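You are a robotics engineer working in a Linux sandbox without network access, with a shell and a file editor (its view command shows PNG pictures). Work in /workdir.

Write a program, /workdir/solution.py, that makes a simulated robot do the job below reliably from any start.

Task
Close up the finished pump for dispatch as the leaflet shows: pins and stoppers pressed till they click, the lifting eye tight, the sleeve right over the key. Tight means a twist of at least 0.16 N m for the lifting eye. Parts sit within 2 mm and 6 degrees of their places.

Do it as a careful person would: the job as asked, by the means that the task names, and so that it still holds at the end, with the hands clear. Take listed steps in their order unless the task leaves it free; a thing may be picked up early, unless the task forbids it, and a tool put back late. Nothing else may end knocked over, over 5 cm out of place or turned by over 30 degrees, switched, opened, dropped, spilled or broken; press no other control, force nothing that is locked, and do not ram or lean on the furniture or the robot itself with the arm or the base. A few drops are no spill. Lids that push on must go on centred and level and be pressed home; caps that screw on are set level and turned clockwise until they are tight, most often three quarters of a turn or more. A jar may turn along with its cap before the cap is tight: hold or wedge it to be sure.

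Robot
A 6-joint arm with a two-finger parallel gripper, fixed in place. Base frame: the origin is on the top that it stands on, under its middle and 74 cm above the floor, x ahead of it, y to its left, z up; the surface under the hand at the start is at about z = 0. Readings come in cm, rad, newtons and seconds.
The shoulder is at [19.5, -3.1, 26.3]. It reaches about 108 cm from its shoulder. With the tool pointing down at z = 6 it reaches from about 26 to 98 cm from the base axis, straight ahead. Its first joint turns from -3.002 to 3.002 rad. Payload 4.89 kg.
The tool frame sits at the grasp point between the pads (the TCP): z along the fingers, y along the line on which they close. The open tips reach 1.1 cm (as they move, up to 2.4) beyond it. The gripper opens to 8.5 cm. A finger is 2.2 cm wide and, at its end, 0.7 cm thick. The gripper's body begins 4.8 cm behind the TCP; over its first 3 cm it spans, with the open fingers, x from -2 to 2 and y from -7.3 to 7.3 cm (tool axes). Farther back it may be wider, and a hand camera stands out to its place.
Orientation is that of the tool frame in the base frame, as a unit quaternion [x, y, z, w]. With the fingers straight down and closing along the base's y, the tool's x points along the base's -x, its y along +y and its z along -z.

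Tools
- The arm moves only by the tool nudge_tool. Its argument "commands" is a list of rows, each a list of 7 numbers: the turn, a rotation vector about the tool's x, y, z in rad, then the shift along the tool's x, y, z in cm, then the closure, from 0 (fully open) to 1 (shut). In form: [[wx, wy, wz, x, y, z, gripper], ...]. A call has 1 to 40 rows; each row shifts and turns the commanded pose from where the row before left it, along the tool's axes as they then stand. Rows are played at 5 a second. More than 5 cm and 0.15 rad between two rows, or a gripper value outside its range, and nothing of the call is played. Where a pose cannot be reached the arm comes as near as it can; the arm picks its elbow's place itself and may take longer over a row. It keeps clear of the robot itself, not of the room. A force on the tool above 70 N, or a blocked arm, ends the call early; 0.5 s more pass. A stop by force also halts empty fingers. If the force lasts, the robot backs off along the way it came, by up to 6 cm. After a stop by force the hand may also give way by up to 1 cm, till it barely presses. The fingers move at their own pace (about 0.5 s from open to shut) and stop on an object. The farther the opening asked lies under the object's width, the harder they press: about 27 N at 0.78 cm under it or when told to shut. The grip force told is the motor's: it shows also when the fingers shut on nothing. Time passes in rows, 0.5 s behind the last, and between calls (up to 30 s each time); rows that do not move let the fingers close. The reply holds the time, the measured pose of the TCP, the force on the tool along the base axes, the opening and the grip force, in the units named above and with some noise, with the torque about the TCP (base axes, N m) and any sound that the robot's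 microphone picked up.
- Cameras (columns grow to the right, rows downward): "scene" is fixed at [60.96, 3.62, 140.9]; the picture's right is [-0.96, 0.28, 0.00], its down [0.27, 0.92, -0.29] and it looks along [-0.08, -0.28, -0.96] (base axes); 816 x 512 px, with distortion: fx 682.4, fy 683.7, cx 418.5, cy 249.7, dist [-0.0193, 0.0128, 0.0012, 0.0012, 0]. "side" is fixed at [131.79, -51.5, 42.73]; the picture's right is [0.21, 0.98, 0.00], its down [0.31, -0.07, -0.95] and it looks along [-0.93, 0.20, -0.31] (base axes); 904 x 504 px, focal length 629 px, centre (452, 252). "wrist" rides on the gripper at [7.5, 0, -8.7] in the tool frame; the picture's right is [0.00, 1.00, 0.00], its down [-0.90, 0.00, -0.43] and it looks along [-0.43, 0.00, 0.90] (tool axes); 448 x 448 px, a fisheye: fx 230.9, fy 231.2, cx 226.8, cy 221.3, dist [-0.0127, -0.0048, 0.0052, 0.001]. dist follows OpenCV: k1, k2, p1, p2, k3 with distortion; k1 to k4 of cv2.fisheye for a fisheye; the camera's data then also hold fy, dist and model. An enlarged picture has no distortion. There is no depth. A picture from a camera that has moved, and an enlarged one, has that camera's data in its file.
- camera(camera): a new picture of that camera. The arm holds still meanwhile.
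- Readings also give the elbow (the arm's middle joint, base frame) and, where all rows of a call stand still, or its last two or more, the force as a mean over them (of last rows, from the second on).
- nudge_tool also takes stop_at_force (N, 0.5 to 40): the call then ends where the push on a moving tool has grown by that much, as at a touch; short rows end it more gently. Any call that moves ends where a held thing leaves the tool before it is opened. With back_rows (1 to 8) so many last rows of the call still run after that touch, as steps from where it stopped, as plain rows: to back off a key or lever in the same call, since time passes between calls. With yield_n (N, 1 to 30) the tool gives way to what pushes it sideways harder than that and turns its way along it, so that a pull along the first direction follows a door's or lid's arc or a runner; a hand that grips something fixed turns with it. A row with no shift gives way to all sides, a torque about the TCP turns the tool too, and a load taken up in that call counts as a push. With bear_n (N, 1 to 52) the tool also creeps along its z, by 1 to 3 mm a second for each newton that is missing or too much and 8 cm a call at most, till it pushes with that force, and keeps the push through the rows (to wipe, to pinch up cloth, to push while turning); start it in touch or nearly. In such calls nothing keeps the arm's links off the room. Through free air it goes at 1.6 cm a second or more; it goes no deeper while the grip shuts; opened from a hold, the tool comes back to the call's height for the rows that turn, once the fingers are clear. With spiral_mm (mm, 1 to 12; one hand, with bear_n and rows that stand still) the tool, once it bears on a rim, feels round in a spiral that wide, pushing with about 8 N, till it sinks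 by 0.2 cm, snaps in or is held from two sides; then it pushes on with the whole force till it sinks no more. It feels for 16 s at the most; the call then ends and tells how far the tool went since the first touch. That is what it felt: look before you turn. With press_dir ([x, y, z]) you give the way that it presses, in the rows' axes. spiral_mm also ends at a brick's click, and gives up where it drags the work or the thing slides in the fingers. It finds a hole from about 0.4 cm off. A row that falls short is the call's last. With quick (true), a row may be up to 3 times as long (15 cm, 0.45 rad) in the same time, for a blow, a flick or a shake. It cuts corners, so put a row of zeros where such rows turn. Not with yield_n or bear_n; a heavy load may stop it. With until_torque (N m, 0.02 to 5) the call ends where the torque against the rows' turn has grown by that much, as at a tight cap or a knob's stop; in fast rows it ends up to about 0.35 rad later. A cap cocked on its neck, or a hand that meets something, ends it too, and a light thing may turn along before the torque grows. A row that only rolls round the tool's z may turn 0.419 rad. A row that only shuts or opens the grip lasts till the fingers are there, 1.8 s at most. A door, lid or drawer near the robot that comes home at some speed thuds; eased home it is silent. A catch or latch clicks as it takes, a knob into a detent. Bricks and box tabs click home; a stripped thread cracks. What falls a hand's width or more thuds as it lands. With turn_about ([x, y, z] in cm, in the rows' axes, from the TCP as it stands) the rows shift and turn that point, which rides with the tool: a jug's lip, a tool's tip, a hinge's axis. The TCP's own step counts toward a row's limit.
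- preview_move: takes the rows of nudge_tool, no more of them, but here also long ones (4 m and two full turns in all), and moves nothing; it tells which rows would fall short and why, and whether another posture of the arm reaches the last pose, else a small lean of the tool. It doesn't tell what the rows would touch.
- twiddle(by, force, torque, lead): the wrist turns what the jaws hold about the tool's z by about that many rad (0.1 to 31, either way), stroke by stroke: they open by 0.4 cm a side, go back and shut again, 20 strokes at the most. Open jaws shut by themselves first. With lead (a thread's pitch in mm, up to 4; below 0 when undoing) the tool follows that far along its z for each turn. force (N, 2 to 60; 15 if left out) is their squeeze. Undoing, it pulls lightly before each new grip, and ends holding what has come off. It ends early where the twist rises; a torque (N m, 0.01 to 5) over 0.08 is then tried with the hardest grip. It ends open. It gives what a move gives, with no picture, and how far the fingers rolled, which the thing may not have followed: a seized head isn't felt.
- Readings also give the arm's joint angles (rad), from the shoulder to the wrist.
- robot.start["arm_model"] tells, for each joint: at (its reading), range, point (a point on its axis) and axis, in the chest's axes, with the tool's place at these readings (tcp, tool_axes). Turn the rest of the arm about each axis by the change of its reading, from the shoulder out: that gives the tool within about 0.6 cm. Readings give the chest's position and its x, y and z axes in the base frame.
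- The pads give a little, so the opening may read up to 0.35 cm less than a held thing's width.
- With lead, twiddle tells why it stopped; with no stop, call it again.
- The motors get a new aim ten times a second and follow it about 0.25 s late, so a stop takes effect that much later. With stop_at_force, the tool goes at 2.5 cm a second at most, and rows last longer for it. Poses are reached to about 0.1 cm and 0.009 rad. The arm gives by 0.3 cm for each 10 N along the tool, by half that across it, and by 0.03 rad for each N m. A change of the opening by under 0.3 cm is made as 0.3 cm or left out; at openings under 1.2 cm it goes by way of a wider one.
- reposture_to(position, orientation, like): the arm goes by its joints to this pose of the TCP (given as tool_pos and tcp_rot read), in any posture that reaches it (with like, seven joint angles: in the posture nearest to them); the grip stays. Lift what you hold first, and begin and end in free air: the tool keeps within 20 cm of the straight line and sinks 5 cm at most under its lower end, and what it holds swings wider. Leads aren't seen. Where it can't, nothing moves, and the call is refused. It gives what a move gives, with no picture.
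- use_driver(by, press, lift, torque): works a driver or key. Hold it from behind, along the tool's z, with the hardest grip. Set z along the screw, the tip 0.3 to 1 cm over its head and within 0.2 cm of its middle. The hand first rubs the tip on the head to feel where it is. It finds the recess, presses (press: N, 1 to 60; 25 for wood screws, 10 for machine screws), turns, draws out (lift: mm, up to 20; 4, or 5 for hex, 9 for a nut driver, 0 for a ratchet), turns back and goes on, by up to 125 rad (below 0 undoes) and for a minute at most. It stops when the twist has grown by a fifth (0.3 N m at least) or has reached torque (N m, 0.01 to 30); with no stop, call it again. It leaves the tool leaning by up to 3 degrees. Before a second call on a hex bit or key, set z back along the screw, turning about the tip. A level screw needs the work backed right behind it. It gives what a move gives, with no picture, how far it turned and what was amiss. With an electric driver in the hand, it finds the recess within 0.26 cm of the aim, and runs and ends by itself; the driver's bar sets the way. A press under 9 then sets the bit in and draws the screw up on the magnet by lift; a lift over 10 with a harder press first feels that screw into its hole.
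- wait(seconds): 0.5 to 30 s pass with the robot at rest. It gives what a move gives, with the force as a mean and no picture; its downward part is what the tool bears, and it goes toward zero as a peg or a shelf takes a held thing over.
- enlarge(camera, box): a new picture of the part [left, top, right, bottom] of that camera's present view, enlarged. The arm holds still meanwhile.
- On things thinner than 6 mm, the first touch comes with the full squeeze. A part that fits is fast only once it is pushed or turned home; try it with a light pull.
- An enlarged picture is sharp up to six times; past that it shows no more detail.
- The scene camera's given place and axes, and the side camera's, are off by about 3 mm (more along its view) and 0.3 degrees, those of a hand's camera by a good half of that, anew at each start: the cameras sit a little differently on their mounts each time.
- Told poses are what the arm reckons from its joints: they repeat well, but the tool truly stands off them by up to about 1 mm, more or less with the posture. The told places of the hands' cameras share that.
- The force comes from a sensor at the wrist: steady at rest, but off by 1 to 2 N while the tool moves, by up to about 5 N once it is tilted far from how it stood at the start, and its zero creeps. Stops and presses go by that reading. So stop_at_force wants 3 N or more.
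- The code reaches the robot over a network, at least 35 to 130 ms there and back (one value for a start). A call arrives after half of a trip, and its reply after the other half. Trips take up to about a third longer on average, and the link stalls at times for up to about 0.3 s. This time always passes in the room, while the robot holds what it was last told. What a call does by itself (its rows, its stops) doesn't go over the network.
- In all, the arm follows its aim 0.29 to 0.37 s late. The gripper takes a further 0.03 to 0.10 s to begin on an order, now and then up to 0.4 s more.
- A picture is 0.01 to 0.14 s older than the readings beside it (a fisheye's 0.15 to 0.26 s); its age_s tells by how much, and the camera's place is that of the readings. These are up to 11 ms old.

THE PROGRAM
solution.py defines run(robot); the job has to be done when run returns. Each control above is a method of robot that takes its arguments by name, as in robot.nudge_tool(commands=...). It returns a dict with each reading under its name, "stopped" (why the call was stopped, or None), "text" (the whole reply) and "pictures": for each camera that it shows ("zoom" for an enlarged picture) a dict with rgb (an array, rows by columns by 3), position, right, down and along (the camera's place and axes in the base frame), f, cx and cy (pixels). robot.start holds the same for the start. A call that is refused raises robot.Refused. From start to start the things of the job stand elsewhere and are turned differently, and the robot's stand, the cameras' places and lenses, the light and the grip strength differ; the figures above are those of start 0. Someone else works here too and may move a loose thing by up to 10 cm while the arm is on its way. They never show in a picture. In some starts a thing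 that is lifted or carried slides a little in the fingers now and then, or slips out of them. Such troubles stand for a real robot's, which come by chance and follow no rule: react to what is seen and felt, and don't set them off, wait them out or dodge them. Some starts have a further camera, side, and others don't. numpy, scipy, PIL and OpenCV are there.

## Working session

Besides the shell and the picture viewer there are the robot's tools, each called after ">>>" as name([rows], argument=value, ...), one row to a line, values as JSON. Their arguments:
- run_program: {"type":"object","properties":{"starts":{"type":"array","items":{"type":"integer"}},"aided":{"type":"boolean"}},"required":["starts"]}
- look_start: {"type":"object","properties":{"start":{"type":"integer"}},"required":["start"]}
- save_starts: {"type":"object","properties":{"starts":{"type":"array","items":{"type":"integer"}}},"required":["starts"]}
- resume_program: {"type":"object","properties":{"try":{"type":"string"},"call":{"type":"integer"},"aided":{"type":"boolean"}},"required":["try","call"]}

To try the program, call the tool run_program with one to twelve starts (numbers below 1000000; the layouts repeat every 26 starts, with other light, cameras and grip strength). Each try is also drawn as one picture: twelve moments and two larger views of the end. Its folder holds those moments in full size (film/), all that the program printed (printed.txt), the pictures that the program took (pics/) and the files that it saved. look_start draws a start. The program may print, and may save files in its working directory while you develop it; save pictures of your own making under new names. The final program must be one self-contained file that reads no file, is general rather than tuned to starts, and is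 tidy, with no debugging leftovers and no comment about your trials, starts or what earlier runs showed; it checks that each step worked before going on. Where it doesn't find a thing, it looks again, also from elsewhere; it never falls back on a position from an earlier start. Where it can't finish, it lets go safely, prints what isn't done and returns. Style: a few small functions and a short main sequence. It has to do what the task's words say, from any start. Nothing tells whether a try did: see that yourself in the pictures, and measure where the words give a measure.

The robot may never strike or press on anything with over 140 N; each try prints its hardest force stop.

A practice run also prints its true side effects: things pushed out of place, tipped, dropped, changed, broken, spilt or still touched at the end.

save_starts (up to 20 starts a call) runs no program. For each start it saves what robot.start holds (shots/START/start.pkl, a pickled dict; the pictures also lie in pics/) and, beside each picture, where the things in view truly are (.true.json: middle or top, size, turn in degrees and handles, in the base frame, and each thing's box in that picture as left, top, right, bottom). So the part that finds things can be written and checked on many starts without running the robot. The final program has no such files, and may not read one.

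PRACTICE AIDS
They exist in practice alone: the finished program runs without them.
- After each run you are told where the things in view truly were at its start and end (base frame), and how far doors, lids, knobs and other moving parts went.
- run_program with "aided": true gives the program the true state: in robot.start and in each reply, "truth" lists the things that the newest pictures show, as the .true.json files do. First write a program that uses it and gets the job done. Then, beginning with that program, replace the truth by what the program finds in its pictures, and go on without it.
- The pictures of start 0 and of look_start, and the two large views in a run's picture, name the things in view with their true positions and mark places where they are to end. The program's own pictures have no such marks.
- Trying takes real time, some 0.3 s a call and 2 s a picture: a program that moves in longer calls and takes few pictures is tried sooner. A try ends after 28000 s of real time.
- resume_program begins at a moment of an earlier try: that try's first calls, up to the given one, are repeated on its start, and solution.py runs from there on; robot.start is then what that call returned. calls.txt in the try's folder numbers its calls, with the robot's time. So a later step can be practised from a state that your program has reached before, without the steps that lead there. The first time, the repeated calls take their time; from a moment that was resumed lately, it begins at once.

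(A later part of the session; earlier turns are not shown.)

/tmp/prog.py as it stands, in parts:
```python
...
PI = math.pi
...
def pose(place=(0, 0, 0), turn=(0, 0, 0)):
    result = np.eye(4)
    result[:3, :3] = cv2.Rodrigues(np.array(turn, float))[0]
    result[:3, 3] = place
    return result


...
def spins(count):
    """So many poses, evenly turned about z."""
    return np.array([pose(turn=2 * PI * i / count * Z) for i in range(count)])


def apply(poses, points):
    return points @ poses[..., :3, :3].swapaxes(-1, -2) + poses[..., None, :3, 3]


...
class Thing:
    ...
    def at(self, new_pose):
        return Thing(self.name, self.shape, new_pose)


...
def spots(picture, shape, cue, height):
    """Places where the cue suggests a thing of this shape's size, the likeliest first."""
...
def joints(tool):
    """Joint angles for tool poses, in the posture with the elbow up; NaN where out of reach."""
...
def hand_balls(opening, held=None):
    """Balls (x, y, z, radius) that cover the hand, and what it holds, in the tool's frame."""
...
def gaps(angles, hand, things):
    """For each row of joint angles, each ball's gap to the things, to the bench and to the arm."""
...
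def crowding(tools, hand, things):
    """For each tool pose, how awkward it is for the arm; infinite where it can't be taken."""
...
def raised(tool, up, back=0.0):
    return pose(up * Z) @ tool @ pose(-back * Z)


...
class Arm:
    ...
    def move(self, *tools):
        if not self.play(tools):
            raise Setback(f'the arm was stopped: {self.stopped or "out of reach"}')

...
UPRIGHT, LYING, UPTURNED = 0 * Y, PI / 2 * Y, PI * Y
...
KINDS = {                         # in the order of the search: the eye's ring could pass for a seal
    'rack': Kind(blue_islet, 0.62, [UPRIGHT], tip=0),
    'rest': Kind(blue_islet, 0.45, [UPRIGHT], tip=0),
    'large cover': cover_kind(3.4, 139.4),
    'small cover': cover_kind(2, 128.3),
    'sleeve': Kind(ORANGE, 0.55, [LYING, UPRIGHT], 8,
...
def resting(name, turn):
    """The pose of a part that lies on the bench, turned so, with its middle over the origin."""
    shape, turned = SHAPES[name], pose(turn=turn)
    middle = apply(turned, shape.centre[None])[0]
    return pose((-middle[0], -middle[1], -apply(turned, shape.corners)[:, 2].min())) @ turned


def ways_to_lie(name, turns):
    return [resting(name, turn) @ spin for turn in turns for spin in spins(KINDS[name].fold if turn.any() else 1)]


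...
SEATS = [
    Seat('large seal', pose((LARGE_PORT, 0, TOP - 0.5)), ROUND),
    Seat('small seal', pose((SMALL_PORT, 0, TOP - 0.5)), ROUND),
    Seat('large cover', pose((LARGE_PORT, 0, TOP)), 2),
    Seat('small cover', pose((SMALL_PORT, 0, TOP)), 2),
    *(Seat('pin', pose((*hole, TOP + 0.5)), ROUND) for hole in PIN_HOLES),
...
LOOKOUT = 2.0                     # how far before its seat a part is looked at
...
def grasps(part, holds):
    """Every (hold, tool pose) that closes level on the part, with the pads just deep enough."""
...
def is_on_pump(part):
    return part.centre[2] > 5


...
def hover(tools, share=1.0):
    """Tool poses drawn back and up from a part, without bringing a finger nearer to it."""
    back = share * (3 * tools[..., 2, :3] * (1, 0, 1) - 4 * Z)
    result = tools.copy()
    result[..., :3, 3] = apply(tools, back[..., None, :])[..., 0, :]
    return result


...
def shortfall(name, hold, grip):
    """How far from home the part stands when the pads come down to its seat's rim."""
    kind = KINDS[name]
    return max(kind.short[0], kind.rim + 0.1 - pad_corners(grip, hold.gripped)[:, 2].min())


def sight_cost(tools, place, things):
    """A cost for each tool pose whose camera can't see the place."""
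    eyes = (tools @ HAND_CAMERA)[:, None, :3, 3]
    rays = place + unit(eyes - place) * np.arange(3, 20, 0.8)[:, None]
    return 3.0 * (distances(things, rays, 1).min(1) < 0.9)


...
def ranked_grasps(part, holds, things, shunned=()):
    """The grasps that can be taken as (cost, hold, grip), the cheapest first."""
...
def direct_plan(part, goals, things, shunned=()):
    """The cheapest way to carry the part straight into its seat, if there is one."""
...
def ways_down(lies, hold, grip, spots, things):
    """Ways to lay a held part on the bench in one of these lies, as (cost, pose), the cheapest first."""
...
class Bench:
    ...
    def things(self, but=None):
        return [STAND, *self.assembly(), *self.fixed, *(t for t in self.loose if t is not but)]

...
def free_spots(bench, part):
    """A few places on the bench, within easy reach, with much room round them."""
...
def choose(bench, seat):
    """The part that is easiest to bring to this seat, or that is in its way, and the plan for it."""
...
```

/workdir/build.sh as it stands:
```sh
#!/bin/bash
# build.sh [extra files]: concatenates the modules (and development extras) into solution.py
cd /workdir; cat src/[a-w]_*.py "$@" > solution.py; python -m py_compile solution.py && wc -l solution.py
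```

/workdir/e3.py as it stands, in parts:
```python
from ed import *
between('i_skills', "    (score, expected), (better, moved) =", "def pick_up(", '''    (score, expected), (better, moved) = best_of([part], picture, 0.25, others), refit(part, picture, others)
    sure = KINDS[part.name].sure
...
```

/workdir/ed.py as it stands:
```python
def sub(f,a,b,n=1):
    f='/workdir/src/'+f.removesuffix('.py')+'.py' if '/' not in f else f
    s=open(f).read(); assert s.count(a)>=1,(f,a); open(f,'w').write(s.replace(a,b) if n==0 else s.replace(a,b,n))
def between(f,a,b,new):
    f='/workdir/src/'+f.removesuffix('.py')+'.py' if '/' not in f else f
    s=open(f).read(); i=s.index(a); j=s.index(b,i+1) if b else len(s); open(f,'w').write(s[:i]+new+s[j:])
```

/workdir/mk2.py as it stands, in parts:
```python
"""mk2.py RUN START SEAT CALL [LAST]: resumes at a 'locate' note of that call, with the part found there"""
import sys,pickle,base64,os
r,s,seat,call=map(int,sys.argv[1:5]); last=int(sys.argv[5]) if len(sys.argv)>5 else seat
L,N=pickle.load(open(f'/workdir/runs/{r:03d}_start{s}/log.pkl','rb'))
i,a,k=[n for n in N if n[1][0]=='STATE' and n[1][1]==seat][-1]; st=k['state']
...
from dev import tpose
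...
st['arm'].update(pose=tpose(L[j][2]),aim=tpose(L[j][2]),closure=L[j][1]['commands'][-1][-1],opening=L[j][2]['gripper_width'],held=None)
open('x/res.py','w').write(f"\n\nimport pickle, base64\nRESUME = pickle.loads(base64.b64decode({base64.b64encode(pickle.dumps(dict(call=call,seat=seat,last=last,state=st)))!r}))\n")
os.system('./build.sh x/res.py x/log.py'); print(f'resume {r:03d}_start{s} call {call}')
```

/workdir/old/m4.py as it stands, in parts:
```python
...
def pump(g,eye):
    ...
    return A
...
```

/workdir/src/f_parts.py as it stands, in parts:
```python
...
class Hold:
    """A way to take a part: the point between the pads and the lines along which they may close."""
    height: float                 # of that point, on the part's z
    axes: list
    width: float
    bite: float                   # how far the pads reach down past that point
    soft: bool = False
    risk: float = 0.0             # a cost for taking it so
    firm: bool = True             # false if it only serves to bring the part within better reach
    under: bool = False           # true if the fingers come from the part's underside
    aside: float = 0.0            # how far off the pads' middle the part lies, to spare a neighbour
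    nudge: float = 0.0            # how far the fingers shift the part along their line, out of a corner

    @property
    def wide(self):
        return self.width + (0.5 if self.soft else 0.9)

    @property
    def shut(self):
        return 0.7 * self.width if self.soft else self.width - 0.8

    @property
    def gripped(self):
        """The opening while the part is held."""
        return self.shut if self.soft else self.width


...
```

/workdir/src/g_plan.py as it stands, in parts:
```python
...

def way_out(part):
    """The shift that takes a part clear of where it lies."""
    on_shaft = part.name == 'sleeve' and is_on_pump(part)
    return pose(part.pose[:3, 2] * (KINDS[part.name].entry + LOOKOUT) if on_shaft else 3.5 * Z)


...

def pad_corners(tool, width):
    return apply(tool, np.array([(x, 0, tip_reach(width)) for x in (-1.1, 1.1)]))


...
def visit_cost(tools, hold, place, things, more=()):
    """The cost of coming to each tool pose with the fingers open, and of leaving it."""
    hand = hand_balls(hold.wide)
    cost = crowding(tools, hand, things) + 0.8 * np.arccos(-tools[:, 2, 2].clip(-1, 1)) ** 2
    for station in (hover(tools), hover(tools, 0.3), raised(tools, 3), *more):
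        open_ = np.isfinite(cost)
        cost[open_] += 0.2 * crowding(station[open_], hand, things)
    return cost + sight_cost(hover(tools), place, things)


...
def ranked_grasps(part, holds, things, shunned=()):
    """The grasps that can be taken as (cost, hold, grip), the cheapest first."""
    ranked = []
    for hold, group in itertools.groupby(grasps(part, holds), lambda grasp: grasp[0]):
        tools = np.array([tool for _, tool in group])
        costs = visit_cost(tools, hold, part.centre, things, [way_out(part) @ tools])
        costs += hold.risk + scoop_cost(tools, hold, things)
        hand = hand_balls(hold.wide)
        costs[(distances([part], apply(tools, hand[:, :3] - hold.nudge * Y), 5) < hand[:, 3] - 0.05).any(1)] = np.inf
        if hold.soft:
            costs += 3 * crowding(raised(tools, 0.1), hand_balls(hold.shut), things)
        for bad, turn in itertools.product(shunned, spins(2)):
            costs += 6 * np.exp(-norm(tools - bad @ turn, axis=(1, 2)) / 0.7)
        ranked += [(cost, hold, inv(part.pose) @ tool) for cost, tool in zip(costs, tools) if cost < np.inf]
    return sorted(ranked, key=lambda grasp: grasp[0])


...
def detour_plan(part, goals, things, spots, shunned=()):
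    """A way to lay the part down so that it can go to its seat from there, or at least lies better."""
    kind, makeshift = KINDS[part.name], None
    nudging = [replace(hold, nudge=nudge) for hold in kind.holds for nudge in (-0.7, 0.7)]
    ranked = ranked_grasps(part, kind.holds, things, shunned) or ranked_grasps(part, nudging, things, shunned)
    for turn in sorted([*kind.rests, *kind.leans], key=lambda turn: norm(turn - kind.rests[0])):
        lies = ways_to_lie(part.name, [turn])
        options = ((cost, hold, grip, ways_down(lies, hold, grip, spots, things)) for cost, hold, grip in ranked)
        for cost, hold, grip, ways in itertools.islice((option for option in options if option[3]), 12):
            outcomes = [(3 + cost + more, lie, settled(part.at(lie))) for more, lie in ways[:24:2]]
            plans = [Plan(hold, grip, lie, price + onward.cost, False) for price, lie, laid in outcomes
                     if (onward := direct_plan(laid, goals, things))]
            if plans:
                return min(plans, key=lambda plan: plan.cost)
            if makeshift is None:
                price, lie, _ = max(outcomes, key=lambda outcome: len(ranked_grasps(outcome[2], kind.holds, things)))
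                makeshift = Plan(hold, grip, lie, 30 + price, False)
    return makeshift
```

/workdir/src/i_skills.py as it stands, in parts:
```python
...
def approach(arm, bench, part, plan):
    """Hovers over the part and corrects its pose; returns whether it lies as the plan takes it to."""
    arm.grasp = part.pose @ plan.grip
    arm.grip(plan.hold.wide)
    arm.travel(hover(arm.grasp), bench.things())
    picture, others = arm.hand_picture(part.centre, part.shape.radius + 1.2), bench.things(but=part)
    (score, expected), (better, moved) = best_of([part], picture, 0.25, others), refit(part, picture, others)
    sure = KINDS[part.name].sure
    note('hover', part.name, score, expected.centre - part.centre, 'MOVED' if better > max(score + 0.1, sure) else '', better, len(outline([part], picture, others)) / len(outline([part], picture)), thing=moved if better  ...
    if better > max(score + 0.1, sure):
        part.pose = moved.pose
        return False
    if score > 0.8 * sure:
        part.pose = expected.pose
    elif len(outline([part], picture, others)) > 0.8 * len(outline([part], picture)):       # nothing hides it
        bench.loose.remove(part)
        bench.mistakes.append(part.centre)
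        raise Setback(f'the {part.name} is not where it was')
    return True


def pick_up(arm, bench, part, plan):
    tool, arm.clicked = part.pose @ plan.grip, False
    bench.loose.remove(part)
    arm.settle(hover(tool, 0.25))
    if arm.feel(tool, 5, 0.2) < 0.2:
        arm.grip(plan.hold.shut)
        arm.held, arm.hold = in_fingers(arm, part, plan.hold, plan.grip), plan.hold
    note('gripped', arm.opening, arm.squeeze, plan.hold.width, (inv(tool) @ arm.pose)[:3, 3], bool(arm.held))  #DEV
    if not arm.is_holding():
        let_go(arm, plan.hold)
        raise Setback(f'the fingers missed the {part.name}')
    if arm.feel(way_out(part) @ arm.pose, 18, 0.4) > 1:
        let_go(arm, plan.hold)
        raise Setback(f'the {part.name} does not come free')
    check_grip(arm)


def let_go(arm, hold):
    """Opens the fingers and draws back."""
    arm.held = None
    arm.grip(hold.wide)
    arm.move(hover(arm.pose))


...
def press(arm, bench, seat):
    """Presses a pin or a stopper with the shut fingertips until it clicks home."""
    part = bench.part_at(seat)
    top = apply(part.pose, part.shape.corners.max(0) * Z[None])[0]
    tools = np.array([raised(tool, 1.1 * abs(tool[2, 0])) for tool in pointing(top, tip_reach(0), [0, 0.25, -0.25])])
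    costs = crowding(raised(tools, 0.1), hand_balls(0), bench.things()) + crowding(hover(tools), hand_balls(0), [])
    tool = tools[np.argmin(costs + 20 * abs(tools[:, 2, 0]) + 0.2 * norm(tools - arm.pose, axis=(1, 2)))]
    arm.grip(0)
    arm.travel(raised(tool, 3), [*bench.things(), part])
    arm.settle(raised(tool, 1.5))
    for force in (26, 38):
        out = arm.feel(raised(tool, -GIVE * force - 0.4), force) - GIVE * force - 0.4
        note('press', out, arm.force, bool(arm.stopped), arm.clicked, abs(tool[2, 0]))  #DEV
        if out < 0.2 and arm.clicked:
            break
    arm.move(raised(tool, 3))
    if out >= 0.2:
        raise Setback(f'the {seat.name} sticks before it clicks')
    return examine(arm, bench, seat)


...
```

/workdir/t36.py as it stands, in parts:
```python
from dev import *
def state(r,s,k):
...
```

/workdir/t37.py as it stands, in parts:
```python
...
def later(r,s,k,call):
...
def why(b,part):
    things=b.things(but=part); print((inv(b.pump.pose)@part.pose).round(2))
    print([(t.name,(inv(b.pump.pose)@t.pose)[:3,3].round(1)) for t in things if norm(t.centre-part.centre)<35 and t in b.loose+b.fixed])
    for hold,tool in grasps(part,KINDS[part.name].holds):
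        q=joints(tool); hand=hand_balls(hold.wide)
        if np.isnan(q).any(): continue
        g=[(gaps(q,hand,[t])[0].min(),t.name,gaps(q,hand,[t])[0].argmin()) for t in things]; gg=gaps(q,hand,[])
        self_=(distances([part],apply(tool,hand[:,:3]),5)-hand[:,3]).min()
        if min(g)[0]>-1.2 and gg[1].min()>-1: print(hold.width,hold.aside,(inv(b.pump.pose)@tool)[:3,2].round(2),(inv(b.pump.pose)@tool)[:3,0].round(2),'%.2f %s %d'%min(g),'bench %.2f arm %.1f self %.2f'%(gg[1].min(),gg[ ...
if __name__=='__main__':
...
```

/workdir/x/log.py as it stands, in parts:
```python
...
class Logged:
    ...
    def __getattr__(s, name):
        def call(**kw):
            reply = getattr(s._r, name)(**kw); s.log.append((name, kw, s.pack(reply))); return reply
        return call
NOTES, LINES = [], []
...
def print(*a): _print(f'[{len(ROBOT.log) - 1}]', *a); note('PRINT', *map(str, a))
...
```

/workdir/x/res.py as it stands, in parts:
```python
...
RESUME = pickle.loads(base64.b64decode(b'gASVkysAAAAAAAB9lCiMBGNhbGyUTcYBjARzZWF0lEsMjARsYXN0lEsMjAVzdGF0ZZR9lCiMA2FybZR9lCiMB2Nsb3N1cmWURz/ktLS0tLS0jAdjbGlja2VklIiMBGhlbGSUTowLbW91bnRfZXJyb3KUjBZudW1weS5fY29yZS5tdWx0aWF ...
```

```bash
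cd /workdir && export OPENBLAS_NUM_THREADS=1 && cat > t40.py <<'EOF'
from t37 import *
b,part=later(31,88,12,454); things=b.things(but=part)
for hold,tool in grasps(part,[replace(hold, nudge=nudge) for hold in KINDS['eye'].holds for nudge in (-0.7, 0.7)]):
    q=joints(tool); hand=hand_balls(hold.wide)
    if np.isnan(q).any(): continue
    g=[(gaps(q,hand,[t])[0].min(),t.name,gaps(q,hand,[t])[0].argmin()) for t in things]; gg=gaps(q,hand,[])
    if min(g)[0]>-0.8 and gg[1].min()>-1: print(hold.width,hold.nudge,(inv(b.pump.pose)@tool)[:3,2].round(2),(inv(b.pump.pose)@tool)[:3,1].round(2),'%.2f %s %d'%min(g),apply(inv(b.pump.pose)@tool,hand[min(g)[2],None,:3]).round(2),hand[min(g)[2]].round(2))
EOF
python t40.py
```

```text
5.3 -0.7 [ 0.07  0.61 -0.79] [-0.99  0.11  0.  ] -0.65 pump 40 [[-4.49 -5.42  5.  ]] [-1.2   3.9  -2.34  0.9 ]
5.3 -0.7 [ 0.08  0.7  -0.71] [-0.99  0.11  0.  ] -0.26 pump 40 [[-4.53 -5.79  4.86]] [-1.2   3.9  -2.34  0.9 ]
5.3 -0.7 [-0.2   0.77 -0.6 ] [ 0.97  0.25 -0.  ] -0.71 pump 58 [[-5.73 -5.1   0.71]] [-0.36 -3.8   2.06  0.  ]
5.3 -0.7 [-0.21  0.84 -0.5 ] [ 0.97  0.25 -0.  ] -0.77 pump 58 [[-5.77 -4.93  0.77]] [-0.36 -3.8   2.06  0.  ]
5.3 0.7 [ 0.07  0.61 -0.79] [ 0.99 -0.11 -0.  ] -0.65 pump 92 [[-4.49 -5.42  5.  ]] [ 1.2  -3.9  -2.34  0.9 ]
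5.3 0.7 [ 0.08  0.7  -0.71] [ 0.99 -0.11 -0.  ] -0.26 pump 92 [[-4.53 -5.79  4.86]] [ 1.2  -3.9  -2.34  0.9 ]
5.3 0.7 [ 0.09  0.79 -0.6 ] [ 0.99 -0.11 -0.  ] -0.17 pump 74 [[-4.11 -2.76  1.88]] [ 1.1  -3.8   2.06  0.  ]
5.3 0.7 [-0.2   0.77 -0.6 ] [ 0.97  0.25 -0.  ] -0.62 pump 28 [[ 2.84 -2.68  2.36]] [1.1  3.7  1.26 0.  ]
5.3 0.7 [ 0.09  0.86 -0.5 ] [ 0.99 -0.11 -0.  ] -0.49 rest 96 [[ -2.11 -14.91   2.77]] [-4.2 -0.5 -8.6  1.9]
5.3 0.7 [ 0.39  0.77 -0.5 ] [ 0.89 -0.45 -0.  ] -0.77 pump 77 [[-3.47 -2.51  2.43]] [ 1.1  -3.7   1.26  0.  ]
5.3 0.7 [-0.21  0.84 -0.5 ] [ 0.97  0.25 -0.  ] -0.67 pump 25 [[ 2.77 -2.01  2.03]] [1.1  3.8  2.06 0.  ]
```

```bash
cd /workdir && export OPENBLAS_NUM_THREADS=1 && grep -n "hover(\|way_out(" src/*.py | grep -v "#DEV" && cat > /tmp/e.py <<'EOF'
from ed import *
sub('f_parts','''out of a corner
''','''out of a corner
    rise: float = 3.0             # how far the hand rises as it draws back; 0 under an overhang
''')
between('g_plan','def way_out(','def pad_corners','''def hover(tools, hold, share=1.0):
    """Tool poses drawn back and up from a part, without bringing a finger nearer to it."""
    back = share * (hold.rise * tools[..., 2, :3] * (1, 0, 1) - 4 * Z)
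    result = tools.copy()
    result[..., :3, 3] = apply(tools, back[..., None, :])[..., 0, :]
    return result


def way_out(tools, hold, part):
    """The tool poses at which the part has come clear of where it lay."""
    if part.name == 'sleeve' and is_on_pump(part):
        return pose(part.pose[:3, 2] * (KINDS[part.name].entry + LOOKOUT)) @ tools
    return raised(tools, 3.5) if hold.rise else hover(tools, hold)


''')
sub('g_plan','(hover(tools), hover(tools, 0.3), raised(tools, 3), *more)','(hover(tools, hold), hover(tools, hold, 0.3), raised(tools, hold.rise), *more)')
sub('g_plan','sight_cost(hover(tools), place','sight_cost(hover(tools, hold), place')
sub('g_plan','[way_out(part) @ tools]','[way_out(tools, hold, part)]')
sub('g_plan','''    nudging = [replace(hold, nudge=nudge) for hold in kind.holds for nudge in (-0.7, 0.7)]
    ranked = ranked_grasps(part, kind.holds, things, shunned) or ranked_grasps(part, nudging, things, shunned)
''','''    cramped = [replace(hold, rise=0, nudge=nudge, risk=abs(nudge)) for hold in kind.holds for nudge in (-0.7, 0, 0.7)]
    ranked = ranked_grasps(part, kind.holds, things, shunned) or ranked_grasps(part, cramped, things, shunned)
''')
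sub('i_skills','hover(arm.grasp)','hover(arm.grasp, plan.hold)')
sub('i_skills','hover(tool, 0.25)','hover(tool, plan.hold, 0.25)')
sub('i_skills','way_out(part) @ arm.pose','way_out(arm.pose, plan.hold, part)')
sub('i_skills','arm.move(hover(arm.pose))','arm.move(hover(arm.pose, hold))')
sub('i_skills','crowding(hover(tools), hand_balls(0), [])','crowding(raised(tools, 3, 4), hand_balls(0), [])')
EOF
python /tmp/e.py; cat > t40.py <<'EOF'
from t37 import *
b,t=later(31,88,12,454); t0=time.time()
R=ranked_grasps(t,[replace(hold, nudge=nudge,rise=0) for hold in KINDS['eye'].holds for nudge in (-0.7,0, 0.7)],b.things(but=t)); print([(round(c,1),h.width,h.nudge,(t.pose@g)[:3,2].round(2),(t.pose@g)[:3,0].round(2)) for c,h,g in R])
p,pl=choose(b,SEATS[12]); print(pl.cost,pl.hold.width,pl.hold.nudge,(p.pose@pl.grip).round(2),pl.goal.round(2),time.time()-t0)
EOF
python t40.py
```

```text
src/g_plan.py:44:def way_out(part):
src/g_plan.py:50:def hover(tools, share=1.0):
src/g_plan.py:79:    for station in (hover(tools), hover(tools, 0.3), raised(tools, 3), *more):
src/g_plan.py:82:    return cost + sight_cost(hover(tools), place, things)
src/g_plan.py:98:        costs = visit_cost(tools, hold, part.centre, things, [way_out(part) @ tools])
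src/i_skills.py:113:    arm.travel(hover(arm.grasp), bench.things())
src/i_skills.py:133:    arm.settle(hover(tool, 0.25))
src/i_skills.py:141:    if arm.feel(way_out(part) @ arm.pose, 18, 0.4) > 1:
src/i_skills.py:151:    arm.move(hover(arm.pose))
src/i_skills.py:283:    costs = crowding(raised(tools, 0.1), hand_balls(0), bench.things()) + crowding(hover(tools), hand_balls(0), [])
[(np.float64(15.1), 5.3, 0.7, array([ 0.08,  0.79, -0.6 ]), array([0.06, 0.6 , 0.8 ]))]
19.003128827149347 5.3 0.7 [[ 0.06  0.99  0.08 54.46]
 [ 0.6  -0.11  0.79 -5.04]
 [ 0.8  -0.   -0.6   2.21]
 [ 0.    0.    0.    1.  ]] [[ 0.21 -0.   -0.98 84.33]
 [-0.   -1.    0.   12.52]
 [-0.98  0.   -0.21  1.24]
 [ 0.    0.    0.    1.  ]] 1.5096254348754883
```

```bash
cd /workdir && export OPENBLAS_NUM_THREADS=1 && python - <<'EOF'
s=open('x/log.py').read()
s=s.replace("        def call(**kw):\n","        def call(**kw):\n            if 'RESUME' in globals() and len(s.log) > RESUME['call'] + RESUME.get('budget', 400): raise KeyboardInterrupt\n")
open('x/log.py','w').write(s)
s=open('mk2.py').read().replace("last=last,","last=last,budget=int(os.environ.get('BUDGET',90)),"); open('mk2.py','w').write(s)
EOF
python mk2.py 31 88 12 454
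```

```text
1987 solution.py
resume 031_start88 call 454
```

>>> resume_program(try="031_start88", call=454)

```text
start 88: the program ran to its end; ended at 1389 s after 90 calls; force stops 0; side effects: none; picture: runs/033_start88/film.png
truly, at the start (base frame, cm): large port seal middle [46.8, -12.9, 1.7], turned 6.0 degrees; large port cover middle [21.1, -2.2, 1.5], turned -97.0 degrees; small port seal middle [53.1, -12.3, 1.7], turned 6.0 degrees; small port cover middle [31.6, -12.4, 1.5], turned 22.0 degrees; shaft key middle [58.1, -11.8, 1.9], turned 6.0 degrees; shaft sleeve middle [32.5, 4.7, 2.5], turned -54.0 degrees; push pin middle [67.4, -14.5, 0.7], turned -135.0 degrees; push pin middle [72.7, -8.3, 0.7], turned 176.0 degrees; push pin middle [72.9, -17.5, 0.7], turned 160.0 degrees; push pin middle [81.7, 1.3, 0.7], turned -146.0 degrees; push pin middle [66.9, -8.7, 0.7], turned 170.0 degrees; push pin middle [85.4, -7.5, 1.9], turned 0.0 degrees; dust stopper middle [78.9, 7.5, 1.1], turned 5.0 degrees; dust stopper middle [83.1, 10.2, 1.1], turned -34.0 degrees; lifting eye middle [89.2, -16.0, 0.9], turned -177.0 degrees; leaflet middle [53.3, 24.1, 13.3], turned -9.0 degrees
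truly, at the end (base frame, cm): large port cover middle [62.2, 0.5, 13.9], turned 180.0 degrees; small port cover middle [50.2, 0.5, 13.9], turned 1.0 degrees; shaft key middle [58.1, -11.8, 1.9], turned 6.0 degrees; shaft sleeve middle [32.5, 4.7, 2.5], turned -54.0 degrees; push pin middle [50.2, -2.4, 13.5], turned -69.0 degrees; push pin middle [64.0, 4.0, 13.5], turned -134.0 degrees; push pin middle [64.0, -3.0, 13.5], turned -75.0 degrees; push pin middle [60.4, 4.0, 13.5], turned 0.0 degrees; push pin middle [50.2, 3.4, 13.5], turned -1.0 degrees; push pin middle [60.4, -3.0, 13.5], turned 45.0 degrees; dust stopper middle [68.6, 2.6, 13.4], turned -12.0 degrees; dust stopper middle [68.6, -1.6, 13.4], turned -49.0 degrees; lifting eye middle [55.8, 0.5, 15.4], turned 75.0 degrees; finished pump middle [55.0, 0.5, 6.6], turned 0.0 degrees; seal rest middle [51.9, -12.4, 0.7], turned 6.0 degrees; leaflet middle [53.3, 24.1, 13.3], turned -9.0 degrees
[464] eye: the eye does not come free
calls 545 cpu 57
```

```bash
cd /workdir && grep -v "confirm\|rank\|leads\|free" runs/033_start88/notes.txt | cut -c1-200 | head -60
```

```text
[454] STATE 12 eye 0
[454] PLAN eye 19.0 False [53.86 -4.25  0.96] width 5.3 tilts [53. 53.]
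[457] hover eye 0.6 [0.02 0.01 0.  ]  0.14 0.98
[461] gripped 5.09 22.6 5.3 [ 0.1  -0.03 -0.1 ] True
[462] HEARD stopped in row 7: the held thing left the tool; the commanded pose is now the measured one
[468] examine eye 0.16 0.1 [ 0.15  0.16  0.08  0.16 -0.05  0.01  0.02  0.01] [-0.3  -0.09  0.01] [-0.02 -0.04  2.31]
[468] examine eye 0.16 0.22 [ 0.15  0.16  0.08  0.16 -0.05  0.01  0.02  0.01] [-0.3  -0.09  0.01] [-0.02 -0.04  2.31]
[479] locate eye 0.59 [54.1  -4.62  0.95] [-0.91  0.37 -0.21]
[479] locate eye 0.59 [54.1  -4.62  0.95] [-0.91  0.37 -0.21]
[479] SURVEY 0 lacks [] 33
[479] PLAN eye 14.44 False [54.1  -4.62  0.95] width 5.3 tilts [53. 53.]
[482] hover eye 0.59 [-0. -0.  0.]  0.59 0.99
[485] gripped 4.96 17.2 5.3 [-0.05 -0.06  0.01] True
[497] locate eye 0.61 [82.86 12.58  0.96] [-0.98  0.02 -0.21]
[497] locate eye 0.61 [82.86 12.58  0.96] [-0.98  0.02 -0.21]
[497] PLAN eye 5.4 True [82.86 12.58  0.96] width 3.8 tilts [15. 87.]
[500] hover eye 0.75 [-0.03 -0.01 -0.  ]  0.75 1.0
[504] gripped 3.76 31.3 3.8 [ 0.01  0.06 -0.02] True
[507] hand eye 0.52 [-0.1  -0.04 -0.  ] [-0.   -0.    0.01] slid 0.39 [ 0.22 -0.04 -0.6 ] [-0.    0.02  0.01] 31.0
[507] pump [0.01 0.06 0.03]
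[510] in [-0.01  0.02  0.95] 0.8 [ 2.6 -0.9  1.4] True False 31.5
[510] in [-0.01  0.02  0.95] 0.8 [ 2.6 -0.9  1.4] True False 31.5
[510] in [-0.01  0.02  0.95] 0.8 [ 2.6 -0.9  1.4] True False 31.5
[516] examine eye 0.57 0.5 [0.2  0.19 0.35 0.32 0.57 0.57 0.22 0.27] [0.01 0.01 0.91] [0.   0.01 1.46]
[516] examine eye 0.57 0.64 [0.2  0.19 0.35 0.32 0.57 0.57 0.22 0.27] [0.01 0.01 0.91] [0.   0.01 1.46]
[522] stroke [55.82  0.56 18.81] 0.88 [3.2 2.6 1. ] [0.04 0.01 0.03] 
[528] stroke [55.86  0.57 18.78] 0.88 [2.3 1.8 3.4] [ 0.17 -0.02  0.03] 
[534] stroke [55.86  0.6  18.71] 0.88 [3.6 4.6 1.5] [ 0.31 -0.2   0.01] 
[540] stroke [55.82  0.56 18.62] 0.88 [3.5 1.1 2.5] [ 0.37 -0.01  0.02] 
```

```bash
cd /workdir && export OPENBLAS_NUM_THREADS=1 && python - <<'EOF'
from ed import *
sub('i_skills',"does not come free","does not come along")
EOF
grep "PLAN pin\|STATE [4-9]" runs/031_start89/notes.txt | head -30 | cut -c1-160; cat > t40.py <<'EOF'
from t37 import *
b,t=later(31,89,9,543); things=b.things(but=t); seat=SEATS[9]; goals=b.pump.pose@seat.pose@spins(seat.fold); print(b.pump.pose.round(2), goals[0][:3,3])
for spot in free_spots(b,t):
    t0=time.time(); print(spot,[ (pl:=direct_plan(t.at(pose(spot)@s@resting('pin',LYING)),goals,things)) and round(pl.cost,1) for s in spins(6)],time.time()-t0)
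EOF
python t40.py
```

```text
[117] STATE 4 pin 86
[117] PLAN pin 0.49 True [ 24.58 -28.19   1.9 ] width 1.4 tilts [15. 15.]
[142] STATE 5 pin 90
[142] PLAN pin 2.35 True [ 34.28 -26.74   0.7 ] width 1.4 tilts [60. 30.]
[171] PLAN pin 2.0 True [ 28.7  -48.5   13.68] width 1.4 tilts [15. 17.]
[198] STATE 6 pin 97
[198] PLAN pin 7.42 False [ 36.16 -33.37   0.7 ] width 2.85 tilts [0. 0.]
[217] PLAN pin 4.4 True [ 15.13 -44.28   0.68] width 1.4 tilts [30. 60.]
[240] STATE 7 pin 127
[240] PLAN pin 5.91 True [ 16.2 -28.8   0.7] width 1.4 tilts [ 0. 90.]
[274] PLAN pin 4.22 True [ 15.22 -44.33   0.67] width 1.4 tilts [ 0. 90.]
[321] PLAN pin 7.47 True [  9.3  -34.31   0.7 ] width 1.4 tilts [ 0. 90.]
[345] PLAN pin 9.18 False [  9.09 -34.2    0.7 ] width 2.85 tilts [15. 15.]
[364] PLAN pin 4.0 True [  2.71 -51.58   0.63] width 1.4 tilts [30. 60.]
[388] STATE 8 pin 241
[388] PLAN pin 4.26 True [ 15.3  -43.98   0.52] width 1.4 tilts [15. 72.]
[414] STATE 9 pin 244
[414] PLAN pin 11.15 False [ 17.85 -11.75   0.7 ] width 2.85 tilts [45. 15.]
[459] PLAN pin 7.59 False [ 15.09 -44.23   0.68] width 2.85 tilts [15. 15.]
[517] PLAN pin 3.78 True [ 16.13 -44.28   0.7 ] width 1.4 tilts [30. 60.]
[[ -0.71  -0.71   0.    34.94]
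 [  0.71  -0.71  -0.   -49.79]
 [  0.    -0.     1.    -0.11]
 [  0.     0.     0.     1.  ]] [ 36.329 -55.276  13.587]
[  2.413 -51.283  -0.   ] [None, np.float64(4.2), None, None, None, None] 0.40200304985046387
[ -0.435 -42.804  -0.   ] [np.float64(3.1), None, None, None, None, None] 0.49051976203918457
[ 15.124 -44.182  -0.   ] [None, None, None, None, None, np.float64(5.6)] 1.128237009048462
[ 23.668 -69.618  -0.   ] [None, None, None, None, None, None] 0.256622314453125
```

```bash
cd /workdir && export OPENBLAS_NUM_THREADS=1 && cat > t41.py <<'EOF'
from t36 import *
r,s=int(sys.argv[1]),int(sys.argv[2])
for k,turns in ((0,[UPRIGHT]),(2,KINDS['large cover'].rests),(3,KINDS['small cover'].rests),(9,[UPTURNED]),(11,[UPRIGHT,LYING,UPTURNED]),(12,KINDS['eye'].rests),(13,[UPRIGHT,PI/2*X,UPTURNED,LYING]),(14,[LYING,UPRIGHT,UPTURNED])):
    b=state(r,s,k); seat=SEATS[k]; old=[t for t in b.loose if t.name==seat.name][0]
    b.loose=[t for t in b.loose if t.name!=seat.name]; spot=free_spots(b,old)[-1]
    for turn in turns:
        t=old.at(pose(spot,0.7*Z)@resting(seat.name,turn)); b.loose.append(t); t0=time.time()
        try: p,pl=choose(b,seat); res=(round(pl.cost,1),pl.seated,pl.hold.width,pl.hold.rise)
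        except Setback as e: res=e
        print(seat.name,np.degrees(turn).round(),res,round(time.time()-t0),flush=True); b.loose.remove(t)
EOF
(timeout 550 python t41.py 31 80 > /tmp/a.txt &  timeout 550 python t41.py 31 84 > /tmp/b.txt; wait); paste /tmp/a.txt /tmp/b.txt | sed 's/np.float64//g'
```

```text
large seal [0. 0. 0.] ((20.9), True, 4.8, 3.0) 4	large seal [0. 0. 0.] ((18.7), True, 4.8, 3.0) 5
large cover [0. 0. 0.] ((0.3), True, 2, 3.0) 0	large cover [0. 0. 0.] ((0.3), True, 2, 3.0) 0
large cover [  0. 139.   0.] ((33.7), False, 3.4, 3.0) 13	large cover [  0. 139.   0.] ((33.2), False, 3.4, 3.0) 43
large cover [  0. 180.   0.] ((33.6), False, 3.4, 3.0) 23	large cover [  0. 180.   0.] ((33.7), False, 3.4, 3.0) 50
small cover [0. 0. 0.] ((0.3), True, 2, 3.0) 0	small cover [0. 0. 0.] ((0.3), True, 2, 3.0) 0
small cover [  0. 128.   0.] ((33.4), False, 2, 3.0) 5	small cover [  0. 128.   0.] ((5.3), False, 2, 3.0) 1
small cover [  0. 180.   0.] ((33.7), False, 2, 3.0) 21	small cover [  0. 180.   0.] ((33.9), False, 2, 3.0) 48
pin [  0. 180.   0.] ((12.2), False, 1.4, 3.0) 5	pin [  0. 180.   0.] ((8.9), False, 1.4, 3.0) 2
stopper [0. 0. 0.] ((0.8), True, 1.96, 3.0) 0	stopper [0. 0. 0.] ((0.3), True, 1.96, 3.0) 0
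stopper [ 0. 90.  0.] ((37.5), False, 1.96, 0) 6	stopper [ 0. 90.  0.] ((33.2), False, 1.96, 3.0) 29
stopper [  0. 180.   0.] ((39.0), False, 1.96, 3.0) 83	stopper [  0. 180.   0.] ((36.6), False, 1.96, 3.0) 91
eye [  0. 102.   0.] ((7.3), False, 3.8, 3.0) 3	eye [  0. 102.   0.] ((5.4), False, 3.8, 3.0) 3
key [0. 0. 0.] ((5.6), False, 4, 3.0) 2	key [0. 0. 0.] ((0.4), True, 1, 3.0) 0
key [90.  0.  0.] ((8.1), False, 4, 3.0) 0	key [90.  0.  0.] ((5.6), False, 4, 3.0) 0
key [  0. 180.   0.] no key is to be had 0	key [  0. 180.   0.] no key is to be had 0
key [ 0. 90.  0.] no key is to be had 0	key [ 0. 90.  0.] no key is to be had 0
sleeve [ 0. 90.  0.] ((3.4), True, 5, 3.0) 0	sleeve [ 0. 90.  0.] ((1.7), True, 5, 3.0) 0
sleeve [0. 0. 0.] ((11.4), False, 5, 3.0) 1	sleeve [0. 0. 0.] ((6.2), False, 5, 3.0) 1
sleeve [  0. 180.   0.] ((11.2), False, 5, 3.0) 1	sleeve [  0. 180.   0.] ((6.1), False, 5, 3.0) 1
```

```bash
cd /workdir && export OPENBLAS_NUM_THREADS=1 && cat > t42.py <<'EOF'
from t36 import *
tilt=lambda T: round(math.degrees(math.acos(-T[2,2])))
for r,s in ((31,80),(31,84)):
    k=11; b=state(r,s,k); seat=SEATS[k]; old=[t for t in b.loose if t.name==seat.name][0]
    b.loose=[t for t in b.loose if t.name!=seat.name]; spots=free_spots(b,old); print(spots); things=b.things(); goals=b.pump.pose@seat.pose@spins(seat.fold)
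    t=old.at(pose(spots[-1],0.7*Z)@resting(seat.name,LYING))
    R=ranked_grasps(t,KINDS['stopper'].holds,things)
    for c,h,g in R[:14]:
        w=ways_down(ways_to_lie('stopper',[UPRIGHT]),h,g,spots,things)
        print(round(c,1),h.aside,tilt(t.pose@g),'in part',tilt(g),'short %.2f'%shortfall('stopper',h,g),'ways',len(w),w and round(w[0][0],1))
    for a in spins(8): 
        t=old.at(pose(spots[0])@a@resting(seat.name,LYING)); b.loose=[x for x in b.loose if x.name!='stopper']+[t]; t0=time.time(); p,pl=choose(b,seat); print(round(pl.cost,1),pl.seated,tilt(p.pose@pl.grip),tilt(pl.goal@pl.grip),pl.goal[2,2].round(2),round(time.time()-t0))
EOF
timeout 550 python t42.py
```

```text
[array([22.537, 35.872,  0.   ]), array([28.519, 29.854,  0.   ]), array([22.597, 55.872,  0.   ]), array([38.543, 37.824,  0.   ])]
7.3 False 30 60 1.0 1
33.4 False 15 15 0.0 15
7.3 False 30 60 1.0 1
33.6 False 0 0 0.0 35
7.6 False 30 60 1.0 1
33.4 False 15 15 0.0 19
33.5 False 15 15 0.0 30
7.5 False 30 60 1.0 1
[array([54.06 ,  6.553, -0.   ]), array([64.06 ,  6.583, -0.   ]), array([74.06 ,  6.612, -0.   ]), array([80.042, 12.63 , -0.   ])]
0.1 0.0 0 in part 90 short 0.40 ways 0 []
0.2 0.0 0 in part 90 short 0.40 ways 0 []
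0.2 0.0 15 in part 105 short 0.25 ways 0 []
0.2 0.0 15 in part 75 short 0.47 ways 0 []
0.2 0.0 15 in part 105 short 0.25 ways 0 []
2.1 -0.7 0 in part 90 short 1.10 ways 0 []
2.1 0.7 0 in part 90 short 0.00 ways 0 []
2.1 0.7 0 in part 90 short 1.10 ways 0 []
2.4 -0.7 0 in part 90 short 0.00 ways 0 []
4.7 False 45 45 1.0 2
5.0 False 30 60 1.0 1
33.3 False 0 0 0.0 34
5.1 False 30 60 1.0 1
5.4 False 30 60 1.0 1
5.2 False 30 60 1.0 1
33.3 False 0 0 0.0 35
33.3 False 0 0 0.0 38
```

```bash
cd /workdir && ./build.sh x/log.py && python -c "import ast;ast.parse(open('solution.py').read())" && python -m pyflakes solution.py 2>/dev/null | head
```

```text
1983 solution.py
```

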